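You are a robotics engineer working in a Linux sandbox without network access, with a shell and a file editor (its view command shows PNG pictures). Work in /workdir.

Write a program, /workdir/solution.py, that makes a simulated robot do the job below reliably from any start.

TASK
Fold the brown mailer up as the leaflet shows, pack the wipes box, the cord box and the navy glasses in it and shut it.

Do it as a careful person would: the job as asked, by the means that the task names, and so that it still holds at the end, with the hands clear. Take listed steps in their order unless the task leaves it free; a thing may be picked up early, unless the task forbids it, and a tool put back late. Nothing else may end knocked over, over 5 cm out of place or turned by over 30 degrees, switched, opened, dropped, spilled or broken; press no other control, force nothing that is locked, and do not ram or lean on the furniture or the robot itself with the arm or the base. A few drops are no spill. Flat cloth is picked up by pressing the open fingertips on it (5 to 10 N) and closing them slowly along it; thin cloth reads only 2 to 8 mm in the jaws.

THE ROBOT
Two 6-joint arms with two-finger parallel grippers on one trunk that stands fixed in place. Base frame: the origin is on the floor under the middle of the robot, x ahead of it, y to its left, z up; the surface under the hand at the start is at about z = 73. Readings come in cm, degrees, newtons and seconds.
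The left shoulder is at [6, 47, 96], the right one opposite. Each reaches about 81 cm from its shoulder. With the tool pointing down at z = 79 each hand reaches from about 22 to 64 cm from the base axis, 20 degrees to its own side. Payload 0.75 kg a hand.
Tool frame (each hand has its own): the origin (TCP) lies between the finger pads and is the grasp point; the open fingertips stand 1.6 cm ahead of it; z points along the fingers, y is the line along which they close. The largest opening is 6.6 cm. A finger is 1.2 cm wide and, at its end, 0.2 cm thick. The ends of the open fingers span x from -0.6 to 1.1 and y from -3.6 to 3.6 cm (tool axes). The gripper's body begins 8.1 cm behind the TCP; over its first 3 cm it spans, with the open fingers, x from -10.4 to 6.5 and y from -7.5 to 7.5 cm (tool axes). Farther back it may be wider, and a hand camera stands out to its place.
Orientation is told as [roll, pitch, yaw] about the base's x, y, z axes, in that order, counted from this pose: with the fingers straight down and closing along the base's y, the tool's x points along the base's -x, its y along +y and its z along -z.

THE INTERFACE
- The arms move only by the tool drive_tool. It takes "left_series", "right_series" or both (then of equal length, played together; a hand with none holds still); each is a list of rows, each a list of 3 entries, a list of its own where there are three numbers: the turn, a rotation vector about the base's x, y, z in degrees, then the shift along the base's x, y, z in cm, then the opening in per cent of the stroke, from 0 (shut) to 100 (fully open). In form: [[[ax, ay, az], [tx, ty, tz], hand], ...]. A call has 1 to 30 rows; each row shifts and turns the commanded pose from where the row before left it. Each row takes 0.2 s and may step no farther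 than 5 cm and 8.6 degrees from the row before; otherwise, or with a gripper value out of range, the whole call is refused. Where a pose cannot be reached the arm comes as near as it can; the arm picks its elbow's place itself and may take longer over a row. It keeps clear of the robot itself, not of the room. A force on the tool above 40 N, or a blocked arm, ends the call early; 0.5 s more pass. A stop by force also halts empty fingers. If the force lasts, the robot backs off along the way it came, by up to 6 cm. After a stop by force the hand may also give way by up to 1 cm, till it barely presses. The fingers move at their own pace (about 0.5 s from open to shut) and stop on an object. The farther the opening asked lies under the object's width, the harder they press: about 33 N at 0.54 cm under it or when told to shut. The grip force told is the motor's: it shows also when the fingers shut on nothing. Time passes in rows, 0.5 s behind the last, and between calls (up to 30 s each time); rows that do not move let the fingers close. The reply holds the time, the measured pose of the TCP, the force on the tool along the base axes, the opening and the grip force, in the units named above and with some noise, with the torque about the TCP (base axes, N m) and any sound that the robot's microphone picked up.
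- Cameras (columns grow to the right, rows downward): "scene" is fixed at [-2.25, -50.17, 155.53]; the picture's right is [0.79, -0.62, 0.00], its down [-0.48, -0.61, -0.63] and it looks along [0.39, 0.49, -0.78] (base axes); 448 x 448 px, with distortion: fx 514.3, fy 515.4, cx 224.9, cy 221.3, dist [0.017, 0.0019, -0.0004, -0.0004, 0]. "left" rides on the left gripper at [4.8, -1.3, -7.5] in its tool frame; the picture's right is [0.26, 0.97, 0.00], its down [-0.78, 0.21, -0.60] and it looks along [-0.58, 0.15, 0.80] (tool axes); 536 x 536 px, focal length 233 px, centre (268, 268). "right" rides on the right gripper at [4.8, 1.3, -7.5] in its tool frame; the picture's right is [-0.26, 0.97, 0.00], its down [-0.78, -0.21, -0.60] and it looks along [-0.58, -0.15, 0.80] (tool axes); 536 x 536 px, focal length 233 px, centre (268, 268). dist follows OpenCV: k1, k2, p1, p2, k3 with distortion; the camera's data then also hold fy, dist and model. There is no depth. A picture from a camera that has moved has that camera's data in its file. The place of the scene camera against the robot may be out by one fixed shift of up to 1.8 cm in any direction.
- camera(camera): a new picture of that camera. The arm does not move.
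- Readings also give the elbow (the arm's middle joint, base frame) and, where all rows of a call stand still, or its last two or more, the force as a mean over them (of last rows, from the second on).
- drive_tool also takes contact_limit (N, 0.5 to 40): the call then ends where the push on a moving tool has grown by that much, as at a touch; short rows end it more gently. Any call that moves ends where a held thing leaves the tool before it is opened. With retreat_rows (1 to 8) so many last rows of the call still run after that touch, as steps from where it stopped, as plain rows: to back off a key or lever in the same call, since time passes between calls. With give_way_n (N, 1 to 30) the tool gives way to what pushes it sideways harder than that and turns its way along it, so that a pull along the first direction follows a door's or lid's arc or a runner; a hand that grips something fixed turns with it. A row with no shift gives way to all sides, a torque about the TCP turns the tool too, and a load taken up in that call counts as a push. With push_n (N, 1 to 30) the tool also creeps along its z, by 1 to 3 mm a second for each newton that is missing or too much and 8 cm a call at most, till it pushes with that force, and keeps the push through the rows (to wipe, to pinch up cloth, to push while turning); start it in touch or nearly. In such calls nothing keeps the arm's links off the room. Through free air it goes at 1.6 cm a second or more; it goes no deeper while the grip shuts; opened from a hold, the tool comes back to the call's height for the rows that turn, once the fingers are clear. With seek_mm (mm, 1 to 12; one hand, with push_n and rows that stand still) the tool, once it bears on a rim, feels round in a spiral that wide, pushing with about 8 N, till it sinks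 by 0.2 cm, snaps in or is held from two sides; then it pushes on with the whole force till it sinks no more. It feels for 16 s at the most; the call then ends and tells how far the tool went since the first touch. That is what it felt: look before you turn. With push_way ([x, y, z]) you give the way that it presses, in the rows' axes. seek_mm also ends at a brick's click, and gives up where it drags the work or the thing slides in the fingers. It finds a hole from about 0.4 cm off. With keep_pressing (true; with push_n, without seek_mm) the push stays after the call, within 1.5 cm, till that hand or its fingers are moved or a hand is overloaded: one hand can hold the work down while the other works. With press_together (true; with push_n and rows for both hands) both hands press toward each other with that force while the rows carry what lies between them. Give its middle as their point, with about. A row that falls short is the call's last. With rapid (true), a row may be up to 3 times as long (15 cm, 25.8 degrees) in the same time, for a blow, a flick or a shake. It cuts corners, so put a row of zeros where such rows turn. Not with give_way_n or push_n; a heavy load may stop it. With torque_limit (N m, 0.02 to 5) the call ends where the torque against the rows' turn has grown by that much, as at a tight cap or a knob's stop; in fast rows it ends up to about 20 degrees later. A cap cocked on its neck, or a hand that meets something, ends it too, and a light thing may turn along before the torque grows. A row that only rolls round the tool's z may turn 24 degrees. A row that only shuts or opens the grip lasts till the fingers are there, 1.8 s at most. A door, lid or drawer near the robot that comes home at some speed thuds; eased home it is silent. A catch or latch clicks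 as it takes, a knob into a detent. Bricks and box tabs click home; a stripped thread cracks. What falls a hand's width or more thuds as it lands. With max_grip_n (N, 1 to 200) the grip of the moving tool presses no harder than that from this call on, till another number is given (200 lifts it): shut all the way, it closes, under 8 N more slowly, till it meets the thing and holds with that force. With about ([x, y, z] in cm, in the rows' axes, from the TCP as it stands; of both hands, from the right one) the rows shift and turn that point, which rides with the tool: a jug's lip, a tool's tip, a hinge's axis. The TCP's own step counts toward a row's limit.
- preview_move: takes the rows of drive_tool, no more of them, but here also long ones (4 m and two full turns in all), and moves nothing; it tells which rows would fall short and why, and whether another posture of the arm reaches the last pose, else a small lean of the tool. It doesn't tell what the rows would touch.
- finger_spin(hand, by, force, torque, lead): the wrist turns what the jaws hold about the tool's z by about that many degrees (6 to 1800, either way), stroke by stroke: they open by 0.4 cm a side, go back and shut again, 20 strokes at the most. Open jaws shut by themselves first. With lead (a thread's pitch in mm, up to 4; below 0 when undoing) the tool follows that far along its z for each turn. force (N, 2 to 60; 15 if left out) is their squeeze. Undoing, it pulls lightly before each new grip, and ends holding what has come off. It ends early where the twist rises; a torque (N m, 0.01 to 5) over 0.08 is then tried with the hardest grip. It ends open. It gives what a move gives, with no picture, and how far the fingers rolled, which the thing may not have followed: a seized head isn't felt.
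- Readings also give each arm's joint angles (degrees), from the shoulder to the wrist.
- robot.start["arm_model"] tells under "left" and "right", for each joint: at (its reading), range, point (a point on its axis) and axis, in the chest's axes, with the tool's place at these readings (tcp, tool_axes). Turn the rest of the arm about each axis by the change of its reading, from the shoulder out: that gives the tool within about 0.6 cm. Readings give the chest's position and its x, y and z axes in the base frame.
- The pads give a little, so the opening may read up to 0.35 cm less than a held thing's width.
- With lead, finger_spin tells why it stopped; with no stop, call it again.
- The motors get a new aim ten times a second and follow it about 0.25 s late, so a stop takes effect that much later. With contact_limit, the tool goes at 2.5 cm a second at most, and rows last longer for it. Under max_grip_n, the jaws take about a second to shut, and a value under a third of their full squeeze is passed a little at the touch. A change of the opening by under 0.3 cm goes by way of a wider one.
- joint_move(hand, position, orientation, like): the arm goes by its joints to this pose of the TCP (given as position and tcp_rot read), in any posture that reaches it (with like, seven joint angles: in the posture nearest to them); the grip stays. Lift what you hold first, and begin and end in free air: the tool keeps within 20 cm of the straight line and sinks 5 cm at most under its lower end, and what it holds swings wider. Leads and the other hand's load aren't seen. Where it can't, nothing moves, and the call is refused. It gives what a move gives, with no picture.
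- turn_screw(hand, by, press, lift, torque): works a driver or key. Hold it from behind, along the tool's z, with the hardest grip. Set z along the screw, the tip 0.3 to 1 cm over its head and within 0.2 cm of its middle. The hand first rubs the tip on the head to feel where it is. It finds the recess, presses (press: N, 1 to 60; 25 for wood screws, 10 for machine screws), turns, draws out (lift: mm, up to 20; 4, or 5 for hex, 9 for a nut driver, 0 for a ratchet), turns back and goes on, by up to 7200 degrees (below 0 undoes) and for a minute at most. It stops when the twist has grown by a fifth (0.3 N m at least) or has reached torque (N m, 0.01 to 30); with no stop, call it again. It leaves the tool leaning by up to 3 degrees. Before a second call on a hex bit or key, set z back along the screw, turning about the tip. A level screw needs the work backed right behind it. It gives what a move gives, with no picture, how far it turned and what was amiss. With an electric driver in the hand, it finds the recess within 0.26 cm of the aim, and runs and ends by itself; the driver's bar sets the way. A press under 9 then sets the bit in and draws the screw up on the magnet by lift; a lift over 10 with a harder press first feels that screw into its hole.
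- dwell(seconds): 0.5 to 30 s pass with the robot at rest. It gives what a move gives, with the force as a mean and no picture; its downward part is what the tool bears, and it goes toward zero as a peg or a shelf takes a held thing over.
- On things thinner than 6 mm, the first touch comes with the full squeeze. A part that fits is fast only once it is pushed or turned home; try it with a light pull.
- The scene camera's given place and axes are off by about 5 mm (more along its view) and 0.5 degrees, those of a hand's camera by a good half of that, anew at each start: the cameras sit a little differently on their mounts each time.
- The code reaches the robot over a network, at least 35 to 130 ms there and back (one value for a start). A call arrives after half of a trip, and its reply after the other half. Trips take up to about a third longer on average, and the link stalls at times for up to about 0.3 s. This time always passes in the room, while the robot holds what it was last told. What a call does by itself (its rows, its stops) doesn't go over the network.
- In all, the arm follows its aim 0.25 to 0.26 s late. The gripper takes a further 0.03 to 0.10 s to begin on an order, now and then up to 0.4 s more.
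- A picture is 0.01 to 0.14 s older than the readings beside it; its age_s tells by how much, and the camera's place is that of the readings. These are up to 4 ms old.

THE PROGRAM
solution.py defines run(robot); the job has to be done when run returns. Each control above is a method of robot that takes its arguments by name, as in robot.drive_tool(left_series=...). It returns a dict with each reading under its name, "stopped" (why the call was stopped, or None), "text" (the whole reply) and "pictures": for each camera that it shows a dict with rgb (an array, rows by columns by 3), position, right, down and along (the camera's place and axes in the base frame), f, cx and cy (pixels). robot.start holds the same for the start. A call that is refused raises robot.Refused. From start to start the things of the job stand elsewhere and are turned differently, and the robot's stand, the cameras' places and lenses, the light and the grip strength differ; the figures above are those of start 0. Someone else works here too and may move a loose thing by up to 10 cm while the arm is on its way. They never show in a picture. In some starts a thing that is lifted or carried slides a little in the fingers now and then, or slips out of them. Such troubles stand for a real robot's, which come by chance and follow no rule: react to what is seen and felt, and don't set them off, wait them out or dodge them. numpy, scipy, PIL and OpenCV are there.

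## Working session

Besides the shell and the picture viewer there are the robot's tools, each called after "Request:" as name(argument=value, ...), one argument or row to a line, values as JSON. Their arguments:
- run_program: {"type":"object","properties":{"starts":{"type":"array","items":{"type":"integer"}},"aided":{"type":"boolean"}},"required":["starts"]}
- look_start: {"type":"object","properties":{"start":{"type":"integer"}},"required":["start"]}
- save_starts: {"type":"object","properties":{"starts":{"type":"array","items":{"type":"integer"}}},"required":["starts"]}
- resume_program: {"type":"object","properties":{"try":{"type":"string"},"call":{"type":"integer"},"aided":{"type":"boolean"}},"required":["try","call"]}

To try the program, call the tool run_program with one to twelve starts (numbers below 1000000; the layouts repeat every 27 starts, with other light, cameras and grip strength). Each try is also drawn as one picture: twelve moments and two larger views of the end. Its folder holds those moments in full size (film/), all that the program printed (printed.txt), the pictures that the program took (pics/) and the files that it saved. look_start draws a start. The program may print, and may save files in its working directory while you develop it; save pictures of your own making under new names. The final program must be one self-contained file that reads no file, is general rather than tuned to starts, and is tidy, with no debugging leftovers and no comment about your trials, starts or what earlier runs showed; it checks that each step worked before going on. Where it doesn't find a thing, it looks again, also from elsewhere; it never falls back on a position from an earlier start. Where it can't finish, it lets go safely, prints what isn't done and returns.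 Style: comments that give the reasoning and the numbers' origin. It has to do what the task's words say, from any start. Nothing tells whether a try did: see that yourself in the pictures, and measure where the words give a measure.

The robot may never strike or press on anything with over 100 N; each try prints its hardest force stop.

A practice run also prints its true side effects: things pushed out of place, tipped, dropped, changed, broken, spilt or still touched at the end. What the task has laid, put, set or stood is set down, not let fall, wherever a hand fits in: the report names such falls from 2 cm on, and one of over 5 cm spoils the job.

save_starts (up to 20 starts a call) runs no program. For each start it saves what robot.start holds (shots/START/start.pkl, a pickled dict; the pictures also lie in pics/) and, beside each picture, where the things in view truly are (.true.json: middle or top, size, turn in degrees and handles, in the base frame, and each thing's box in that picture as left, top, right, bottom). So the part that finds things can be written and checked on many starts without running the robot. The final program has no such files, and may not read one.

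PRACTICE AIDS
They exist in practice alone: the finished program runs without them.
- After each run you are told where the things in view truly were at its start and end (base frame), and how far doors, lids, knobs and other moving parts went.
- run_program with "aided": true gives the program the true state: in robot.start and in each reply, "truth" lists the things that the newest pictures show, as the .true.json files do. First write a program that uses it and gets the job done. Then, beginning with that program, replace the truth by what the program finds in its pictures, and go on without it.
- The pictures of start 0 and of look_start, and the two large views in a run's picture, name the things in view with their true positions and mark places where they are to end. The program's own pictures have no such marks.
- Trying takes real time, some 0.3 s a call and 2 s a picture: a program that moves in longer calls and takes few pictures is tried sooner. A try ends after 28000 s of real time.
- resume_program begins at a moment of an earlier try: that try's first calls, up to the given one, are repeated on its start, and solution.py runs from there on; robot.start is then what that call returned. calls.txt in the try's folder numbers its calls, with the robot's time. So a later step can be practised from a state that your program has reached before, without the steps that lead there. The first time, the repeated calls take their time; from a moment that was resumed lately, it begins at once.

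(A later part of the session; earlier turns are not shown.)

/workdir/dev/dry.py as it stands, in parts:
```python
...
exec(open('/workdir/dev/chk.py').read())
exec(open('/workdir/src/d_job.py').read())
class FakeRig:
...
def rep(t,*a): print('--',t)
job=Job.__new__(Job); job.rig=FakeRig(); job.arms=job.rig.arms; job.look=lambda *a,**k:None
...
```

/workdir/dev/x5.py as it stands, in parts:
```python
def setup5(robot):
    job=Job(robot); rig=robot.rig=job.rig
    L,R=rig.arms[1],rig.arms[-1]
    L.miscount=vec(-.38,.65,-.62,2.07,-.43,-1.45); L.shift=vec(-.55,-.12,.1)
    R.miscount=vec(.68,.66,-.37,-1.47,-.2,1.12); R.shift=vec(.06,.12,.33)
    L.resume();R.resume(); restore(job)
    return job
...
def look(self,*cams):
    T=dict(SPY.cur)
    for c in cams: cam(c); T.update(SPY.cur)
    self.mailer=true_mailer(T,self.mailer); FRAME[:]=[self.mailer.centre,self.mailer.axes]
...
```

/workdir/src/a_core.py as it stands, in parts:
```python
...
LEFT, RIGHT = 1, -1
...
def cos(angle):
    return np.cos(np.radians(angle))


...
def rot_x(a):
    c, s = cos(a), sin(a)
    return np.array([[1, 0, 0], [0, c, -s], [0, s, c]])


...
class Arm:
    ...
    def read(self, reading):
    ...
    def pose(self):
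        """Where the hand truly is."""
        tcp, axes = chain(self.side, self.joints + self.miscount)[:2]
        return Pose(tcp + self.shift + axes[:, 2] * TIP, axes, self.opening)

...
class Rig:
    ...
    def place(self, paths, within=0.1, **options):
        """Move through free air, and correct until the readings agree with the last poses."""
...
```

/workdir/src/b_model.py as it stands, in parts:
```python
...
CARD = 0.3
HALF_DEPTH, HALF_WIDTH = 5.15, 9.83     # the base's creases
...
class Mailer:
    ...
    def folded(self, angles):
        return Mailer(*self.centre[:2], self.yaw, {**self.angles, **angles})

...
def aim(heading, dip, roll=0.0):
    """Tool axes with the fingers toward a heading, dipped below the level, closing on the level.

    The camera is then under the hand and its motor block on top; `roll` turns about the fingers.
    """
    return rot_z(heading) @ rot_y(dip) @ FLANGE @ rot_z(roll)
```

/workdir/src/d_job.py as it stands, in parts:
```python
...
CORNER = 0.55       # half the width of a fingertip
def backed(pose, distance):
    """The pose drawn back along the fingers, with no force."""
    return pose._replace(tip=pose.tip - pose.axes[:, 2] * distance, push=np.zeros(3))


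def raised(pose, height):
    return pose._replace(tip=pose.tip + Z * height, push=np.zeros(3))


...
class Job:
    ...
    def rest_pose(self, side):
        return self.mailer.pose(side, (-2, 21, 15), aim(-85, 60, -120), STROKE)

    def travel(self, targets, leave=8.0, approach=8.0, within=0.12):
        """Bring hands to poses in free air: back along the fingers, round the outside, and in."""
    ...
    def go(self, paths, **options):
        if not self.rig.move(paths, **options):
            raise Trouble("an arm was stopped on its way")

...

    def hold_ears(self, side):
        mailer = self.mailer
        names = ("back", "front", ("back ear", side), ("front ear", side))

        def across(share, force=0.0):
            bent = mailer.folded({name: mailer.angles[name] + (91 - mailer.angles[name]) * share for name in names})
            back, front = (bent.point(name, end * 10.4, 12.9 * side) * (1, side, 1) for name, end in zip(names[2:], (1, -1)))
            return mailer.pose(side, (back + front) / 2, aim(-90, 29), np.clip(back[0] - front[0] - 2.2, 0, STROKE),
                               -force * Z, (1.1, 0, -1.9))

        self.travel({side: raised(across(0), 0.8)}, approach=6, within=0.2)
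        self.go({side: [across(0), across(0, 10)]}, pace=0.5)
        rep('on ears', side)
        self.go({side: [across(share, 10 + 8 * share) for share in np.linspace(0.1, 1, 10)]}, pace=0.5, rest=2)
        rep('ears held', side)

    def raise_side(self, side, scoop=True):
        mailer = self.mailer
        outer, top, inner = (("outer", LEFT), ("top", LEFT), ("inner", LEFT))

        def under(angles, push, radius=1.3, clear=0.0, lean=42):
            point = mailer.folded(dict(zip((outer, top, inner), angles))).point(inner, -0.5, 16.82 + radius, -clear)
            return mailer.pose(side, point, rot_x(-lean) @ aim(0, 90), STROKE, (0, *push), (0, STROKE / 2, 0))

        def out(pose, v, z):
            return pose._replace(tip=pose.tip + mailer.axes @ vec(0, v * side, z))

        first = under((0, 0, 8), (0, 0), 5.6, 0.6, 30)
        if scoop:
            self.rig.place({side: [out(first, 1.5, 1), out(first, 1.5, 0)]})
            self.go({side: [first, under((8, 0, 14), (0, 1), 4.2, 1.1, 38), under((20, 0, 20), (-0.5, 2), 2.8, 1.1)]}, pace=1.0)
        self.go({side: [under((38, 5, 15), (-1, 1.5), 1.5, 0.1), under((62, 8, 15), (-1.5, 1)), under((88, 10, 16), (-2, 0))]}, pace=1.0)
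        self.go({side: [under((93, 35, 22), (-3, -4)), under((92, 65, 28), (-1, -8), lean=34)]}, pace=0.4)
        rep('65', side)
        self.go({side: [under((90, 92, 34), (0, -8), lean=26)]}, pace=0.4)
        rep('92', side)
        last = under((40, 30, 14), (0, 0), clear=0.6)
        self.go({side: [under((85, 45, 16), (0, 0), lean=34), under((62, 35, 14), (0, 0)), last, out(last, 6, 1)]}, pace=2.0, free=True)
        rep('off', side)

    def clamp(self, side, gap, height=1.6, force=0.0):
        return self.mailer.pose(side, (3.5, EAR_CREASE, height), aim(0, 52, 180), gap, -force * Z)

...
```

```bash
cd /workdir && python3 - <<'E'
s=open('src/d_job.py').read()
i=s.index('    def clamp(')
s=s[:i]+'''    def on_roll(self, side, angles, lean, push=(0, 0), squeeze=None, clear=0.0, dip=62, radius=1.6):
        names = (("outer", LEFT), ("top", LEFT), ("inner", LEFT))
        point = self.mailer.folded(dict(zip(names, angles))).point(names[2], -0.3, 16.82 + radius, -clear)
        gap = 3.4 if squeeze is None else (HALF_WIDTH + CARD / 2 - point[1]) / cos(lean) - squeeze
        return self.mailer.pose(side, point, rot_x(-lean) @ aim(0, dip), gap, (0, *push), (CORNER / 2, -gap / 2, 0))

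    def roll_side(self, side):
        foot, top, inner = (self.mailer.angles[name, side] for name in ("outer", "top", "inner"))
        self.travel({side: self.on_roll(side, (foot, top, inner), 42, clear=1.5, dip=85)}, leave=3, approach=3, within=0.15)
        self.go({side: [self.on_roll(side, (foot, top, inner), 42, dip=85), self.on_roll(side, (foot + 10, top + 3, inner), 42, (-2, -1), dip=80),
                        self.on_roll(side, (70, top + 10, inner + 3), 42, (-2.5, -2), dip=75),
                        self.on_roll(side, (88, top + 20, inner + 5), 42, (-2, -4), dip=70)]}, pace=0.7)
        rep('50', side)
        self.go({side: [self.on_roll(side, (89, 66, 25), 42, (-1, -7), -0.2, dip=66), self.on_roll(side, (89, 66, 50), 40, (-1, -7), -0.1)]}, pace=0.4)
        rep('116', side)
'''
open('src/d_job.py','w').write(s)
E
python3 dev/dry.py "start(Mailer(35,0,-5,{'back':61,'front':66,'lid':15,**EARS(80),('outer',1):41,('top',1):29,('inner',1):16})); job.hold_down(-1,(-0.3,2.2),rot_x(-22)@aim(0,82,180)); job.roll_side(1); job.mailer=job.mailer.folded({('outer',1):89,('top',1):66,('inner',1):50}); job.hold_ears(-1); job.mailer=job.mailer.folded({'back':90,'front':90,**EARS(90),('top',1):90,('inner',1):70})
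job.go({1:[job.on_roll(1,(90,90,i),l,squeeze=0) for i,l in ((45,40),(60,30),(75,17),(90,4))]})" | cut -c1-260 | awk 'NR>7' | grep -v "^\[-0\.[0-9] -[0-9]"
```

```text
[-0.2 21.1 15. ]: [l q[-28 6 122 -40 44 -31]] [r q[ 56 41 95 10 21 -126] rail/front ear=0.5] hands 17.7 tip/rail
[-0.2 22.6 17.6]: [l q[-25 2 122 -37 49 -33]] [r q[ 56 41 95 10 21 -126] rail/front ear=0.5] hands 20.0 tip/rail
[-0.1 22.1 13. ]: [l q[-21 10 127 -56 45 9]] [r q[ 56 41 95 10 21 -126] rail/front ear=0.5] hands 18.8 tip/rail
[ 1.4 19.8 7.5]: [l q[-23 21 127 -76 39 45]] [r q[ 56 41 95 10 21 -126] rail/front ear=0.5] hands 17.4 tip/rail
[ 1.5 17.8 5.3]: [l q[-26 26 124 -82 37 49]] [r q[ 56 41 95 10 21 -126] rail/front ear=0.5] hands 16.0 tip/rail
[ 1.4 16.3 5.4]: [l q[-29 26 123 -82 36 47]] [r q[ 56 41 95 10 21 -126] rail/front ear=0.5] hands 14.5 tip/rail
[ 1.3 15. 6.2]: [l q[-32 24 126 -93 30 53] fin-1/inner=-2.1] [r q[ 56 41 95 10 21 -126] rail/front ear=0.5] hands 13.0 tip/rail
[ 1. 12.2 7. ]: [l q[ -39 23 126 -107 24 61] fin+1/inner=-2.5] [r q[ 56 41 95 10 21 -126] rail/front ear=0.5] hands 10.0 fin-1/rail
[0.8 9.4 6.6]: [l q[ -45 25 125 -130 20 78] fin+1/inner=-3.0 rail/inner=0.9] [r q[ 56 41 95 10 21 -126] rail/front ear=0.5] hands 7.3 fin-1/rail
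-- 50
[0.7 9. 5.9]: [l q[ -47 27 126 -151 21 96] fin+1/inner=-3.0 rail/inner=0.3] [r q[ 56 41 95 10 21 -126] rail/front ear=0.5] hands 6.9 fin-1/rail
[0.7 9. 5.3]: [l q[ -50 28 126 -170 21 113] fin+1/inner=-2.8 rail/inner=-0.0] [r q[ 56 41 95 10 21 -126] rail/front ear=0.5] hands 6.9 fin-1/rail
-- 116
[ 0. -2.2 0.4]: [l q[ -50 28 126 -170 21 113]] [r q[ 56 41 95 10 21 -126] rail/front ear=0.5] hands 6.9 fin-1/rail
[-1.3 -5.1 7.7]: [l q[ -50 28 126 -170 21 113]] [r q[ 55 27 103 8 27 -125]] hands 10.1 rail/rail
[ -3.9 -21.7 13. ]: [l q[ -50 28 126 -170 21 113]] [r q[ 25 9 125 46 52 -139]] hands 28.8 fin-1/tip
[ -0.9 -13.1 10.1]: [l q[ -50 28 126 -170 21 113]] [r q[ 30 25 131 109 50 -153]] hands 20.8 fin-1/tip
-- on ears
-- ears held
[0.7 9. 4.6]: [l q[ -50 29 126 -170 23 114]] [r q[ 38 36 121 120 47 -158] fin-1/back ear=0.0 fin+1/front ear=0.0 fin-1/wing=0.1 rail/wing=0.1] hands 14.7 tip/tip
[0.7 9.1 4.7]: [l q[-53 27 122 160 10 145]!!] [r q[ 38 36 121 120 47 -158] fin-1/back ear=0.0 fin+1/front ear=0.0 fin-1/wing=0.1 rail/wing=0.1] hands 14.9 tip/tip
[0.8 9.3 4.8]: [l q[ -57 27 115 61 14 -113]] [r q[ 38 36 121 120 47 -158] fin-1/back ear=0.0 fin+1/front ear=0.0 fin-1/wing=0.1 rail/wing=0.1] hands 14.8 fin-1/tip
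[0.8 9.5 4.9]: [l q[-61 30 107 44 31 -93] block/tuck=0.2 fin+1/outer=0.1 fin-1/inner=-0.7] [r q[ 38 36 121 120 47 -158] fin-1/back ear=0.0 fin+1/front ear=0.0 fin-1/wing=0.1 rail/wing=0.1] hands 13.0 rail/tip
```

```bash
cd /workdir && python3 - <<'E'
s=open('src/d_job.py').read()
i=s.index('    def on_roll(')
s=s[:i]+'''    def on_roll(self, side, angles, push=(0, 0), squeeze=None, clear=0.0, lean=6, dip=74, radius=1.7):
        names = (("outer", LEFT), ("top", LEFT), ("inner", LEFT))
        point = self.mailer.folded(dict(zip(names, angles))).point(names[2], -1.8, 16.82 + radius, -clear)
        gap = 3.4 if squeeze is None else (HALF_WIDTH + CARD / 2 - point[1]) / cos(lean) - squeeze
        return self.mailer.pose(side, point, rot_x(-lean) @ aim(0, dip, 180), gap, (0, *push), (-CORNER / 2, gap / 2, 0))

    def roll_side(self, side):
        foot, top, inner = (self.mailer.angles[name, side] for name in ("outer", "top", "inner"))
        self.travel({side: self.on_roll(side, (foot, top, inner), clear=3.5, lean=14, dip=85)}, leave=3, approach=0, within=0.15)
        self.go({side: [self.on_roll(side, (55, top, inner), lean=14, dip=85, clear=0.6),
                        self.on_roll(side, (62, top + 5, inner), (-2, -1), lean=14, dip=85),
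                        self.on_roll(side, (88, top + 15, inner + 5), (-2, -4), lean=10, dip=80)]}, pace=0.7)
        rep('50', side)
        self.go({side: [self.on_roll(side, (89, 66, 25), (-1, -7), -0.3), self.on_roll(side, (89, 66, 50), (-1, -7), -0.1)]}, pace=0.4)
        rep('116', side)
'''
open('src/d_job.py','w').write(s)
E
python3 dev/dry.py "start(Mailer(35,0,-5,{'back':61,'front':66,'lid':15,**EARS(80),('outer',1):41,('top',1):29,('inner',1):16})); job.hold_down(-1,(-0.3,3.2),rot_x(-22)@aim(0,82,180)); job.roll_side(1); job.mailer=job.mailer.folded({('outer',1):89,('top',1):66,('inner',1):50}); job.hold_ears(-1); job.mailer=job.mailer.folded({'back':90,'front':90,**EARS(90),('top',1):90,('inner',1):70})
job.go({1:[job.on_roll(1,(90,90,i),squeeze=0,lean=l) for i,l in ((45,6),(90,2))]})" | sed 's/\[r q[^]]*\]//' | cut -c1-200 | awk 'NR>10' | grep -v "^\[ *-[0-9]\.[0-9] *-[0-9]"
```

```text
[ 0.2 20.3 6. ]: [l q[-38 19 120 -18 30 162]]  rail/front ear=0.9] hands 15.8 rail/rail
[ 0.2 20.3 6. ]: [l q[-38 19 120 -18 30 162]]  rail/front ear=0.9] hands 15.8 rail/rail
[-0.2 15.7 7.4]: [l q[-43 21 113 -14 34 152]]  rail/front ear=0.9] hands 12.0 rail/rail
[-0.3 13.9 7.6]: [l q[-45 22 110 -13 35 148]]  rail/front ear=0.9] hands 10.4 rail/rail
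[-0.7 9.9 7.6]: [l q[-53 25 104 1 37 130]]  rail/front ear=0.9] hands 5.8 rail/rail
-- 50
[-0.7 9. 6.8]: [l q[-57 27 103 16 36 115]]  rail/front ear=0.9] hands 3.8 rail/rail
[-0.8 9. 6.1]: [l q[-57 28 103 16 35 115]]  rail/front ear=0.9] hands 3.5 rail/rail
-- 116
[-0. -3.2 0.4]: [l q[-57 28 103 16 35 115]]  rail/front ear=0.9] hands 3.5 rail/rail
-- on ears
-- ears held
[-0.8 9. 5.3]: [l q[-57 29 104 16 34 114] cam/wing=0.5]  fin-1/back ear=0.0 fin+1/front ear=0.0 rail/wing=0.1 fin-1/wing=0.1] hands 13.6 rail/tip
[-0.7 9.6 4.8]: [l q[-58 31 102 19 38 112] fin-1/outer=0.1 fin+1/inner=0.1 cam/wing=0.3]  fin-1/back ear=0.0 fin+1/front ear=0.0 rail/wing=0.1 fin-1/wing=0.1] hands 12.9 rail/tip
```

```bash
cd /workdir && sed -i 's/lean=6, dip=74/lean=8, dip=70/' src/d_job.py && cat > dev/e20.py <<'E'
def main(robot):
    self=job=setup5(robot); job.look(); side=1
    job.roll_side(side)
    job.look('right')
    self.travel({-side:self.rest_pose(-side)},approach=0,within=2)
    job.look('scene','right'); rep('rest',side)
    job.hold_ears(-side); rep('held',side)
    job.look('scene','right','left')
    for a,f,sq,l in(((90,88,50),-9,0,8),((90,90,70),-8,0,6),((90,90,84),-8,0.0,4),((90,90,90),-8,0.1,3),((90,90,90),-12,0.25,3)):
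        self.go({side:[self.on_roll(side,a,(0,f),sq,lean=l)]},pace=0.3,rest=2); rep(f'{a}',side)
    job.look('scene','left','right')
E
./mk e20 33 144
```

```text
(no output)
```

Request:
resume_program(
  try="033_start5",
  call=144,
  aided=true,
)

```text
start 5: the program ran to its end; ended at 357 s after 30 calls; force stops 0; side effects: order box left side is still touched; order box left inner is still touched; order box right front ear is still touched; picture: runs/037_start5/film.png
truly, at the start (base frame, cm): brown mailer middle [33.8, 1.3, 73.1], turned -87.0 degrees; wipes box middle [56.7, -19.9, 73.8], turned 136.0 degrees; brown mailer inside top [34.2, 1.4, 73.3], turned -87.0 degrees; cord box middle [57.9, 21.3, 73.8], turned 0.0 degrees; navy glasses middle [33.9, -26.8, 74.3], turned -11.0 degrees; brown mailer left outer wall middle [33.1, 14.3, 73.1], turned to -0.0 degrees (shut 90.0, open 0.0); brown mailer left back ear middle [41.3, 13.5, 73.1], turned to 0.0 degrees (shut 90.0, open 0.0); brown mailer left wall top middle [32.9, 17.8, 73.1], turned to -0.0 degrees (shut 90.0, open 0.0); brown mailer back wall middle [42.1, 1.8, 73.1], turned to -0.0 degrees (shut 90.0, open 0.0); brown mailer left front ear middle [25.0, 12.6, 73.1], turned to -0.0 degrees (shut 90.0, open 0.0); brown mailer front wall middle [25.5, 0.9, 73.1], turned to -0.0 degrees (shut 90.0, open 0.0); navy glasses right temple middle [33.5, -25.9, 73.8], turned to 87.6 degrees (shut 88.0, open 0.0); brown mailer left inner wall middle [32.7, 21.2, 73.1], turned to -0.0 degrees (shut 90.0, open 0.0); navy glasses left temple middle [34.5, -26.0, 73.2], turned to 85.0 degrees (shut 85.0, open 0.0); brown mailer left lid wing middle [49.6, 13.2, 73.1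], turned to 0.0 degrees (shut 90.0, open 0.0); orange sunglasses middle [39.6, -44.9, 73.9], turned -87.0 degrees
truly, at the end (base frame, cm): brown mailer middle [34.5, 0.2, 73.1], turned -96.0 degrees; wipes box middle [56.7, -19.9, 73.8], turned 136.0 degrees; brown mailer inside top [34.9, 0.2, 73.3], turned -96.0 degrees; cord box middle [57.9, 21.3, 73.8], turned 0.0 degrees; navy glasses middle [33.9, -26.8, 74.3], turned -11.0 degrees; brown mailer left wall top middle [35.5, 9.7, 79.6], turned to 65.7 degrees (shut 90.0, open 0.0); brown mailer left inner wall middle [35.5, 9.1, 76.7], turned to 109.9 degrees (shut 90.0, open 0.0); brown mailer left outer wall middle [35.6, 10.0, 76.3], turned to 89.8 degrees (shut 90.0, open 0.0); brown mailer right front ear middle [30.6, -9.3, 76.1], turned to 80.2 degrees (shut 90.0, open 0.0); brown mailer right back ear middle [38.1, -10.3, 76.8], turned to 75.5 degrees (shut 90.0, open 0.0); brown mailer right outer wall middle [33.1, -12.7, 73.2], turned to 0.3 degrees (shut 90.0, open 0.0); brown mailer left back ear middle [40.1, 9.1, 76.9], turned to 89.8 degrees (shut 90.0, open 0.0); brown mailer right lid wing middle [42.6, -11.8, 83.5], turned to -0.0 degrees (shut 90.0, open 0.0); brown mailer front wall middle [29.4, 0.8, 76.3], turned to 91.4 degrees (shut 90.0, open 0.0); brown mailer back wall middle [41.1, -0.5, 75.9], turned to 60.9 degrees (shut 90.0, open 0.0); brown mailer right inner wall middle [32.3, -19.6, 73.2], turned to 0.5 degrees (shut 90.0, open 0.0)
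truly, parts that move: brown mailer left outer wall turns from 90 (shut) to 0 (open) degrees: -0 at the start, -0 to 90.1 on the way, 89.8 at the end; brown mailer left back ear turns from 90 (shut) to 0 (open) degrees: 0 at the start, 0 to 89.8 on the way, 89.8 at the end; brown mailer left wall top turns from 90 (shut) to 0 (open) degrees: -0 at the start, -0 to 76.9 on the way, 65.7 at the end; brown mailer back wall turns from 90 (shut) to 0 (open) degrees: -0 at the start, -0 to 60.9 on the way, 60.9 at the end; brown mailer left front ear turns from 90 (shut) to 0 (open) degrees: -0 at the start, -0 to 89.6 on the way, 89.3 at the end; brown mailer front wall turns from 90 (shut) to 0 (open) degrees: -0 at the start, -0 to 91.4 on the way, 91.4 at the end; navy glasses right temple turns from 88 (shut) to 0 (open) degrees: 87.6 at the start, 87.6 to 87.6 on the way, 87.6 at the end; brown mailer left inner wall turns from 90 (shut) to 0 (open) degrees: -0 at the start, -0 to 109.9 on the way, 109.9 at the end
148 50: l p[-1.6 9.71 7.49] e[-0.07 -0.12 -0.13] F[-1. 2. 1.] g3.4 | M[34.8, 0.1, 73.1] -5 t0 bw=61 fw=66 lbe=90 lfe=90 liw=21 llw=-7 low=90 lwt=42 rbe=76 rfe=88
149 116: l p[-1.63 8.97 5.8 ] e[-0.08 0.07 -0.28] F[1. 1. 5.] g2.42 | M[34.8, 0.1, 73.1] -5 t0 bw=61 fw=66 lbe=88 lfe=88 liw=43 llw=-7 low=87 lwt=76 rbe=76 rfe=88
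154 rest: l p[-1.61 8.94 5.7 ] e[-0.16 0.11 -0.38] F[ 2. -1. 5.] g2.42 | M[34.8, 0.1, 73.1] -5 t0 bw=61 fw=66 lbe=88 lfe=88 liw=46 llw=-7 low=87 lwt=77 l=17
159 on ears: r p[ 0.32 -7.59 6.66] e[0.02 0.18 0.27] F[-2. -2. 14.] g6.45 | M[34.7, 0.1, 73.1] -4 t0 fw=66 lbe=88 lfe=88 liw=48 low=87 lwt=77 rbe=76 rfe=91
160 ears held: r p[ 0.3 -7.28 5.33] e[ 0.3 -0.06 -0.05] F[-1. -2. 19.] g1.05 | M[34.8, 0.1, 73.1] -4 t0 fw=91 lbe=87 lfe=89 liw=53 low=86 lwt=74 rbe=76 rfe=96
160 held: l p[-1.76 8.94 5.53] e[-0.3 0.1 -0.54] F[ 1. -1. 3.] g2.45 | M[34.8, 0.1, 73.1] -4 t0 fw=91 lbe=87 lfe=89 liw=53 low=86 lwt=74 rbe=76 rfe=96
  # 164 ['stopped in row 5 (left hand): the held thing left the tool; the commanded pose is now the measured one']
165 (90, 88, 50): l p[-1.84 9.05 4.96] e[-0.29 0.1 -0.29] F[-1. -2. -1.] g2.12 | M[34.8, 0.1, 73.2] -4 t0 bw=61 fw=91 lbe=88 liw=74 low=88 lwt=72 rbe=76 rfe=87
  # 166 ['stopped in row 4 (left hand): the held thing left the tool; the commanded pose is now the measured one']
167 (90, 90, 70): l p[-1.62 9.13 4.93] e[-0.08 -0.07 0.02] F[-1. -2. 5.] g1.6 | M[34.7, 0.0, 73.1] -5 t0 bw=61 fw=91 lbe=88 liw=86 low=88 lwt=71 rbe=76 rfe=96
  # 168 ['stopped in row 3 (left hand): the held thing left the tool; the commanded pose is now the measured one']
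169 (90, 90, 84): l p[-1.61 9.42 4.77] e[-0.07 0.02 -0.04] F[ 1. -1. 4.] g1.23 | M[34.5, 0.2, 73.1] -7 t0 bw=61 fw=91 lbe=89 liw=103 low=89 lwt=66 rbe=76 rfe=81
170 (90, 90, 90): l p[-1.69 9.5 4.74] e[-0.15 0.07 -0.07] F[ 1. -2. 4.] g1.05 | M[34.5, 0.2, 73.1] -6 t0 bw=61 fw=91 lbe=90 liw=108 low=90 lwt=66 rbe=76 rfe=80
171 (90, 90, 90): l p[-1.68 9.52 4.72] e[-0.14 0.16 -0.1 ] F[ 0. -0. 9.] g0.97 | M[34.5, 0.2, 73.1] -6 t0 bw=61 fw=91 lbe=90 liw=110 low=90 lwt=66 rbe=76 rfe=80
```

```bash
cd /workdir && python3 dev/mont.py l 155-175 4 400
```

```text
Traceback (most recent call last):
  File "/workdir/dev/mont.py", line 28, in <module>
    cv2.imwrite('out/m.png',np.vstack([np.hstack(ims[i:i+cols]) for i in range(0,len(ims),cols)]))
                            ~~~~~~~~~^^^^^^^^^^^^^^^^^^^^^^^^^^^^^^^^^^^^^^^^^^^^^^^^^^^^^^^^^^^^
ValueError: need at least one array to concatenate
```

View /workdir/out/m.png

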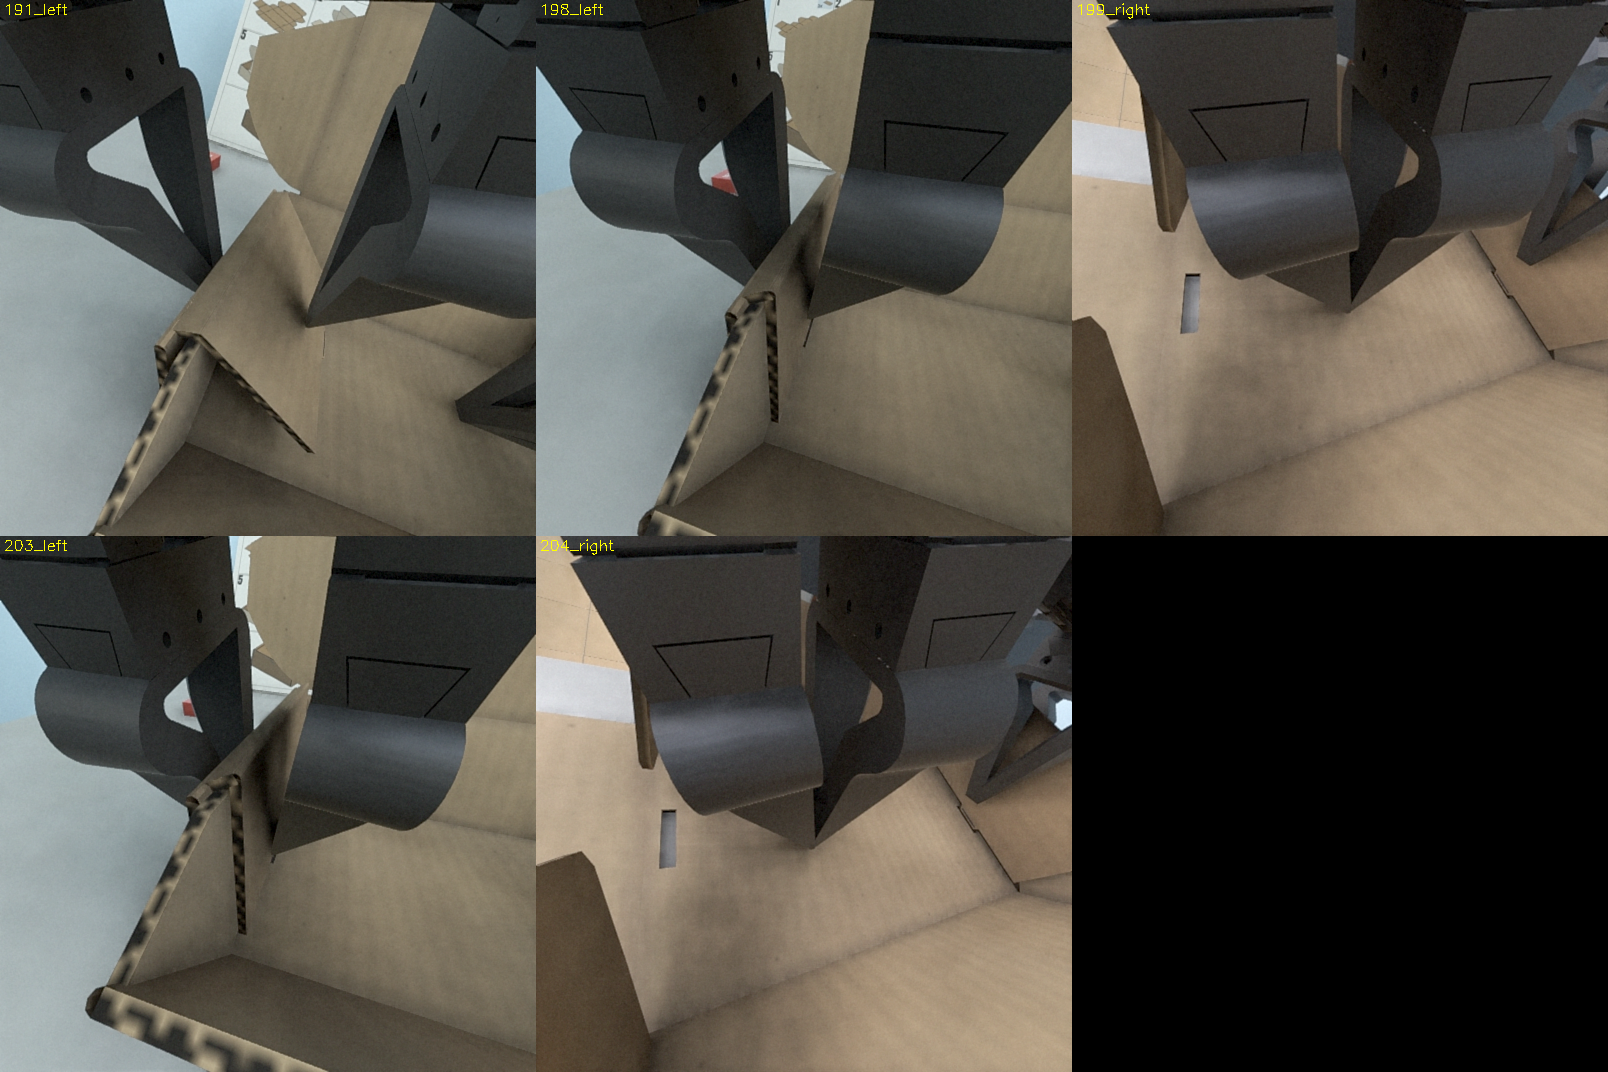

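```bash
cd /workdir && python3 dev/mont.py l -6: 3 400
```

```text
runs/037_start5 6
```

View /workdir/out/m.png

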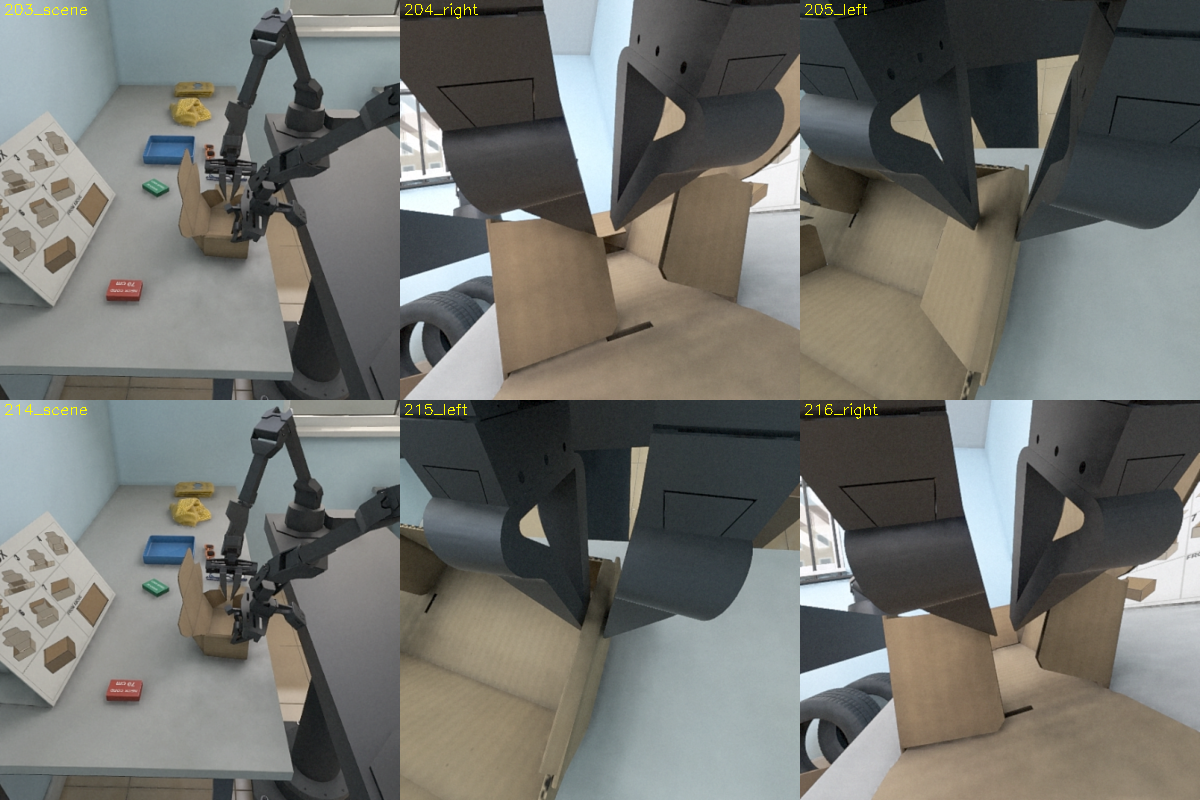

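```bash
cd /workdir && cat > dev/e21.py <<'E'
def main(robot):
    self=job=setup5(robot); job.look(); side=1
    L=self.arms[side]
    self.go({side:[L.goal._replace(gap=0.6,push=-6*Z)]},pace=0.3,rest=3); rep('squeeze',side)
    self.travel({-side:self.rest_pose(-side)},approach=0,within=2); rep('rest',side)
    job.look('right')
    P=lambda z,f:self.mailer.pose(-side,(2.2,-9.35,z),aim(-95,38),0,-f*Z,(CORNER,0,0))
    self.rig.place({-side:[backed(P(8.5,0),10),P(7.6,0)]})
    for f in(4,10,16,24):
        self.go({-side:[P(6.7,f)]},pace=0.4,rest=3); rep(f'{f}',1,-1)
    job.look('left','right')
    self.go({-side:[P(6.7,0),P(8.5,0)]},pace=0.6,rest=3); rep('off',1)
    self.go({side:[L.goal._replace(gap=3,push=0*Z)]},pace=0.3,rest=3); rep('open',side)
    job.look('left','right'); rep('end')
E
python3 dev/dry.py "start(Mailer(35,0,-5,{'back':61,'front':90,'lid':15,**EARS(80),('outer',1):90,('top',1):66,('inner',1):110})); m=job.mailer; P=lambda z,f:m.pose(-1,(2.2,-9.35,z),aim(-95,38),0,-f*Z,(CORNER,0,0)); job.go({1:[job.on_roll(1,(90,90,90),squeeze=0,lean=3)],-1:[backed(P(8.5,0),10),P(6.7,0)]})"; ./mk e21 37 171
```

```text
[-0.7 9.6 4.8]: [l q[-60 30 105 26 34 104] fin+1/inner=0.1] [r q[ 45 31 94 72 36 -100] rail/tuck=0.1] hands 4.5 rail/tip
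[-0.7 9.6 4.8]: [l q[-60 30 105 26 34 104] fin+1/inner=0.1] [r q[ 51 49 77 75 31 -99] rail/lid=-4.8 rail/tuck=-0.3] hands 0.1 rail/rail
```

Request:
resume_program(
  try="037_start5",
  call=171,
  aided=true,
)

```text
start 5: the program ran to its end; ended at 382 s after 15 calls; force stops 0; side effects: order box left side is still touched; order box left inner is still touched; picture: runs/038_start5/film.png
truly, at the start (base frame, cm): brown mailer middle [33.8, 1.3, 73.1], turned -87.0 degrees; wipes box middle [56.7, -19.9, 73.8], turned 136.0 degrees; brown mailer inside top [34.2, 1.4, 73.3], turned -87.0 degrees; cord box middle [57.9, 21.3, 73.8], turned 0.0 degrees; navy glasses middle [33.9, -26.8, 74.3], turned -11.0 degrees; brown mailer left outer wall middle [33.1, 14.3, 73.1], turned to -0.0 degrees (shut 90.0, open 0.0); brown mailer left back ear middle [41.3, 13.5, 73.1], turned to 0.0 degrees (shut 90.0, open 0.0); brown mailer left wall top middle [32.9, 17.8, 73.1], turned to -0.0 degrees (shut 90.0, open 0.0); brown mailer back wall middle [42.1, 1.8, 73.1], turned to -0.0 degrees (shut 90.0, open 0.0); brown mailer left front ear middle [25.0, 12.6, 73.1], turned to -0.0 degrees (shut 90.0, open 0.0); brown mailer front wall middle [25.5, 0.9, 73.1], turned to -0.0 degrees (shut 90.0, open 0.0); navy glasses right temple middle [33.5, -25.9, 73.8], turned to 87.6 degrees (shut 88.0, open 0.0); brown mailer left inner wall middle [32.7, 21.2, 73.1], turned to -0.0 degrees (shut 90.0, open 0.0); navy glasses left temple middle [34.5, -26.0, 73.2], turned to 85.0 degrees (shut 85.0, open 0.0); brown mailer left lid wing middle [49.6, 13.2, 73.1], turned to 0.0 degrees (shut 90.0, open 0.0); orange sunglasses middle [39.6, -44.9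, 73.9], turned -87.0 degrees
truly, at the end (base frame, cm): brown mailer middle [35.8, 1.1, 73.1], turned -93.0 degrees; wipes box middle [56.7, -19.9, 73.8], turned 136.0 degrees; brown mailer inside top [36.2, 1.1, 73.3], turned -93.0 degrees; cord box middle [57.9, 21.3, 73.8], turned 0.0 degrees; navy glasses middle [33.9, -26.8, 74.3], turned -11.0 degrees; brown mailer left wall top middle [36.4, 11.1, 79.7], turned to 49.8 degrees (shut 90.0, open 0.0); brown mailer left inner wall middle [36.2, 8.6, 77.8], turned to 87.0 degrees (shut 90.0, open 0.0); brown mailer left front ear middle [33.1, 10.8, 76.4], turned to 88.6 degrees (shut 90.0, open 0.0); brown mailer left outer wall middle [36.4, 11.1, 76.3], turned to 85.7 degrees (shut 90.0, open 0.0); brown mailer left back ear middle [40.9, 10.4, 76.9], turned to 87.1 degrees (shut 90.0, open 0.0); brown mailer left lid wing middle [46.2, 11.5, 83.4], turned to -7.1 degrees (shut 90.0, open 0.0); brown mailer front wall middle [30.3, 1.4, 76.3], turned to 83.0 degrees (shut 90.0, open 0.0); brown mailer back wall middle [42.4, 0.7, 75.9], turned to 61.6 degrees (shut 90.0, open 0.0); brown mailer lid middle [45.3, 0.5, 83.5], turned to 11.9 degrees (shut 90.0, open 0.0); brown mailer tuck flap middle [47.5, 0.4, 91.0], turned to 1.1 degrees (shut 90.0, open 0.0); brown mailer right back ear middle [39.9, -9.2, 76.8], turned to 75.4 degrees (shut 90.0, open 0.0)
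truly, parts that move: brown mailer left outer wall turns from 90 (shut) to 0 (open) degrees: -0 at the start, -0 to 90.4 on the way, 85.7 at the end; brown mailer left back ear turns from 90 (shut) to 0 (open) degrees: 0 at the start, 0 to 90 on the way, 87.1 at the end; brown mailer left wall top turns from 90 (shut) to 0 (open) degrees: -0 at the start, -0 to 76.9 on the way, 49.8 at the end; brown mailer back wall turns from 90 (shut) to 0 (open) degrees: -0 at the start, -0 to 61.9 on the way, 61.6 at the end; brown mailer left front ear turns from 90 (shut) to 0 (open) degrees: -0 at the start, -0 to 90 on the way, 88.6 at the end; brown mailer front wall turns from 90 (shut) to 0 (open) degrees: -0 at the start, -0 to 91.4 on the way, 83 at the end; navy glasses right temple turns from 88 (shut) to 0 (open) degrees: 87.6 at the start, 87.6 to 87.6 on the way, 87.6 at the end; brown mailer left inner wall turns from 90 (shut) to 0 (open) degrees: -0 at the start, -0 to 119.7 on the way, 87 at the end
172 squeeze: l p[-1.74 9.32 4.71] e[-0.15 0.14 -0.1 ] F[-0. 1. 4.] g0.95 | M[34.5, 0.2, 73.1] -6 t0 bw=61 fw=91 lbe=90 lfe=90 liw=111 low=90 lwt=66 rbe=76 rfe=80
174 rest: l p[-1.74 9.29 4.71] e[-0.15 0.11 -0.1 ] F[-2. 1. 7.] g0.93 | M[34.5, 0.2, 73.1] -6 t0 bw=62 fw=91 lbe=90 lfe=90 liw=112 llw=-7 low=90 lwt=64 l=16
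177 4: l p[-1.45 9.96 4.53] e[ 0.16 0.73 -0.28] F[1. 1. 2.] g0.85 r p[2.1 9.62 6.4 ] e[-0.07 -0.07 -0.73] F[-1. -2. 2.] g0.0 | M[35.3, 0.7, 73.3] -4 t1 bw=62 fw=91 lbe=90 lfe=90 liw=119 llw=-7 low=90 lwt=60 l=10 rbe=76 tf=1
178 10: l p[-1.46 9.91 4.53] e[ 0.15 0.68 -0.28] F[1. 0. 2.] g0.85 r p[1.74 9.45 5.41] e[-0.43 -0.24 -1.72] F[-1. -1. 1.] g0.0 | M[35.3, 0.7, 73.2] -4 t0 bw=62 fw=91 lbe=90 lfe=90 liw=120 llw=-7 low=90 lwt=59 l=11 rbe=76 tf=1
179 16: l p[-1.48 9.86 4.52] e[ 0.13 0.63 -0.29] F[1. 1. 2.] g0.88 r p[1.4 9.02 4.18] e[-0.77 -0.66 -2.96] F[-1. -0. 1.] g0.0 | M[35.3, 0.7, 73.2] -4 t0 bw=62 fw=91 lbe=90 lfe=90 liw=120 llw=-7 low=90 lwt=59 l=10 rbe=76 rfe=80
180 24: l p[-1.49 9.84 4.52] e[ 0.12 0.61 -0.29] F[1. 1. 2.] g0.88 r p[0.89 8.31 2.48] e[-1.28 -1.38 -4.66] F[-1. 0. 2.] g0.0 | M[35.3, 0.7, 73.1] -3 t0 bw=62 fw=91 lbe=90 lfe=90 liw=120 llw=-7 low=90 lwt=59 l=11 rbe=75 rfe=80
183 off: l p[-1.67 9.31 4.53] e[ 0.2 0.59 -0.28] F[0. 2. 6.] g0.88 | M[35.6, 0.6, 73.4] -2 t1 bw=62 fw=91 lbe=90 lfe=90 liw=120 llw=-7 low=90 lwt=59 l=11 rbe=75 tf=1
184 open: l p[-1.41 9.15 4.78] e[ 0.46 0.43 -0.04] F[1. 3. 4.] g2.98 | M[35.8, 1.1, 73.1] -3 t0 bw=62 fw=83 lbe=87 lfe=89 liw=87 llw=-7 low=86 lwt=50 l=12 rbe=75 tf=1
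186 end: | M[35.8, 1.1, 73.1] -3 t0 bw=62 fw=83 lbe=87 lfe=89 liw=87 llw=-7 low=86 lwt=50 l=12 rbe=75 tf=1
```

```bash
cd /workdir && python3 dev/dry.py "start(Mailer(35,0,-5,{'back':61,'front':90,'lid':15,**EARS(80),('outer',1):90,('top',1):66,('inner',1):110})); m=job.mailer
o=job.on_roll(1,(90,90,90),squeeze=0,lean=3)
search([(m,lambda a:m.pose(-1,(2.2,-9.6,6.7),a,0))],(-120,-110,-100,-90,-80,-70),(15,22,30),range(-180,180,30),side=-1,other=o)"
```

```text
0.2 (-90, 15, 60) [ 50  54  87 129  46 150] [ 50  54  87 129  46 150]
0.2 (-90, 22, 60) [ 50  52  86 121  38 159] [ 50  52  86 121  38 159]
0.2 (-90, 30, 90) [ 51  49  84 105  30 144] [ 51  49  84 105  30 144]
0.2 (-80, 15, 90) [ 54  52  92 149  43 108] [ 54  52  92 149  43 108]
0.2 (-80, 22, -180) [ 54  50  91 142  33  25] [ 54  50  91 142  33  25]
0.2 (-80, 22, 0) [  54   50   91  142   33 -155] [  54   50   91  142   33 -155]
0.2 (-80, 22, 90) [ 54  50  91 142  33 115] [ 54  50  91 142  33 115]
0.1 (-90, 30, 60) [ 51  49  84 105  30 174] [ 51  49  84 105  30 174]
```

```bash
cd /workdir && python3 dev/dry.py "start(Mailer(35,0,-5,{'back':61,'front':90,'lid':15,**EARS(80),('outer',1):90,('top',1):66,('inner',1):110})); m=job.mailer
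o=job.on_roll(1,(90,90,90),squeeze=0,lean=3)
for a in((-80,22,90),(-80,22,180),(-90,25,90),(-90,25,-90),(-70,25,180)): chk(str(a),m,{1:o,-1:m.pose(-1,(2.2,-9.6,6.7),aim(*a),0)})"
```

```text
(-80, 22, 90): [l q[-60 30 105 26 34 104] fin+1/inner=0.1] [r q[ 54 50 91 142 33 115]] hands 0.1 rail/rail
(-80, 22, 180): [l q[-60 30 105 26 34 104] fin+1/inner=0.1] [r q[ 54 50 91 142 33 25] block/base=0.4 rail/front=1.0 rail/lid=0.6 block/back ear=0.8 block/front ear=0.9 block/table=0.7] hands 0.1 rail/rail
(-90, 25, 90): [l q[-60 30 105 26 34 104] fin+1/inner=0.1] [r q[ 51 51 86 116 35 134] cam/lid=-2.9] hands 1.2 rail/rail
(-90, 25, -90): [l q[-60 30 105 26 34 104] fin+1/inner=0.1] [r q[ 51 51 86 116 35 -46] block/lid=-4.9 stalk/lid=1.1 block/tuck=-0.1] hands 1.2 rail/rail
(-70, 25, 180): [l q[-60 30 105 26 34 104] fin+1/inner=0.1] [r q[ 58 48 93 166 26 10] block/base=1.1 block/front=-3.1 stalk/front=0.9 block/front ear=0.7] hands 0.0 rail/rail
```

```bash
cd /workdir && python3 - <<'E'
s=open('src/d_job.py').read()
i=s.index('    def hold_ears('); j=s.index('    def raise_side(')
s=s[:i]+'''    def press_ear(self, side, end):
        mailer = self.mailer
        wall = "back" if end > 0 else "front"
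        ear = (wall + " ear", side)

        def across(share, force=0.0):
            bent = mailer.folded({name: mailer.angles[name] + (92 - mailer.angles[name]) * share for name in (wall, ear)})
            return mailer.pose(side, bent.point(ear, end * 10.7, 12.4 * side) * (1, side, 1), aim(-90 + 10 * end, 29),
                               push=-force * Z, spot=(1.15, 0, -2.1))

        self.travel({side: raised(across(0), 1.0)}, leave=3, approach=3, within=0.25)
        self.go({side: [across(0), across(0, 8), *(across(share, 8 + 8 * share) for share in (0.3, 0.6, 1))]}, pace=0.5, rest=2)
        rep('ear pressed', side, -side)

'''+s[j:]
s=s.replace('lean=8, dip=70, radius=1.7','lean=12, dip=70, radius=1.4')
open('src/d_job.py','w').write(s)
E
cat > dev/e20.py <<'E'
def main(robot):
    self=job=setup5(robot); job.look(); side=1
    job.roll_side(side)
    job.look('right')
    self.travel({-side:self.rest_pose(-side)},approach=0,within=2)
    job.press_ear(-side,-1)
    self.go({-side:[raised(self.arms[-side].goal,0),raised(self.arms[-side].goal,2.5)]},free=True); rep('let go',side)
    job.look('right')
    job.press_ear(-side,1)
    job.look('scene','right','left')
    L=self.arms[side]
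    self.go({side:[self.on_roll(side,(90,88,55),(-1,-12),0)]},pace=0.3,rest=2); rep('pressed',side)
    for g in(1.5,0.7):
        self.go({side:[L.goal._replace(gap=g)]},rest=2); rep(f'gap {g}',side)
    for l in(6,0,-4):
        self.go({side:[self.on_roll(side,(90,90,90),(-1,-10),0,lean=l)._replace(gap=0.7)]},pace=0.3,rest=2); rep(f'lean {l}',side)
    job.look('scene','left','right')
    self.go({side:[self.on_roll(side,(90,90,90),(0,0),0,lean=0)._replace(gap=3)]},pace=0.3,rest=2); rep(f'open',side)
E
./mk e20 33 144; python3 dev/dry.py "start(Mailer(35,0,-5,{'back':61,'front':66,'lid':15,**EARS(80),('outer',1):89,('top',1):66,('inner',1):50})); job.go({1:[job.on_roll(1,(89,66,50),squeeze=0)]}); job.press_ear(-1,-1); job.press_ear(-1,1);job.mailer=job.mailer.folded({'back':90,'front':90,**EARS(90),('top',1):90,('inner',1):70}); job.go({1:[job.on_roll(1,(90,90,90),squeeze=0,lean=-4)]})" | cut -c1-200 | sed 's/\[l q[^]]*\]//'
```

```text
[-0.8 9.1 6.2]: ] [r q[ 34 -1 132 40 34 44]] hands 22.1 rail/tip
[ -3.8 -20.7 15. ]: ] [r q[ 34 -1 132 40 34 44]] hands 22.1 rail/tip
[ -4.1 -22.2 17.6]: ] [r q[ 32 -7 132 36 40 47]] hands 23.6 rail/tip
[ -3.9 -21.7 13. ]: ] [r q[ 19 11 131 63 54 -59]] hands 24.4 rail/tip
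[-5.6 -9.8 8.8]: ] [r q[ 36 28 129 107 51 -154]] hands 14.9 rail/tip
[-5.8 -7.1 7.4]: ] [r q[ 40 32 125 111 50 -155]] hands 13.3 rail/tip
[-5.8 -7.1 6.4]: ] [r q[ 40 33 125 112 50 -157] fin-1/front ear=-0.0 fin+1/front ear=-0.2] hands 13.9 rail/tip
[-5.8 -7.1 6.4]: ] [r q[ 40 33 125 112 50 -157] fin-1/front ear=-0.0 fin+1/front ear=-0.2] hands 13.9 rail/tip
[-5. -7. 6.3]: ] [r q[ 39 34 123 111 50 -156] fin-1/front ear=0.0 fin+1/front ear=-0.1] hands 14.0 rail/tip
[-4.1 -6.9 6.1]: ] [r q[ 39 35 122 109 50 -155] fin-1/front ear=0.1 fin+1/front ear=-0.1] hands 14.1 fin+1/tip
[-3.1 -6.8 5.6]: ] [r q[ 38 37 119 108 51 -154] fin+1/front ear=-0.5] hands 14.0 fin+1/tip
-- ear pressed
[-3.1 -6.8 5.6]: ] [r q[ 38 37 119 108 51 -154] fin+1/front ear=-0.5] hands 14.0 fin+1/tip
[-2.8 -9.4 7. ]: ] [r q[ 34 33 123 104 52 -153]] hands 15.8 rail/tip
[ 0.8 -10. 7.9]: ] [r q[ 33 31 123 112 48 -153]] hands 16.5 rail/tip
[ 4.4 -10.6 8.8]: ] [r q[ 32 30 123 121 44 -154]] hands 17.4 rail/tip
[ 5.1 -8.1 7.4]: ] [r q[ 35 34 118 124 42 -154]] hands 16.0 rail/fin+1
[ 5.1 -8.1 6.4]: ] [r q[ 35 36 118 125 43 -155] fin-1/back ear=-0.2 fin+1/back ear=-0.0] hands 16.2 rail/block
[ 5.1 -8.1 6.4]: ] [r q[ 35 36 118 125 43 -155] fin-1/back ear=-0.2 fin+1/back ear=-0.0] hands 16.2 rail/block
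[ 4. -7.8 6.3]: ] [r q[ 37 36 119 127 43 -157] fin-1/back ear=-0.1 fin+1/back ear=-0.0] hands 15.7 rail/block
[ 3.1 -7.6 6.1]: ] [r q[ 38 35 121 130 43 -159] fin-1/back ear=-0.2] hands 15.2 rail/block
[ 1.8 -7.2 5.6]: ] [r q[ 40 36 122 133 44 -162] fin-1/back ear=-0.3] hands 14.7 rail/block
-- ear pressed
[-0.7 9.6 5.2]:  cam/lid=0.9 fin-1/outer=0.0 fin-1/top=0.1 cam/wing=0.9] [r q[ 40 36 122 133 44 -162] fin-1/back ear=-0.6 fin+1/back ear=0.1 rail/wing=0.2 fin-1/wing=-2.1] han
```

```bash
cd /workdir && sed -i 's/aim(-90 + 10 \* end, 29)/aim(-82 + 12 * end, 29)/' src/d_job.py && ./mk e20 33 144
```

```text
(no output)
```

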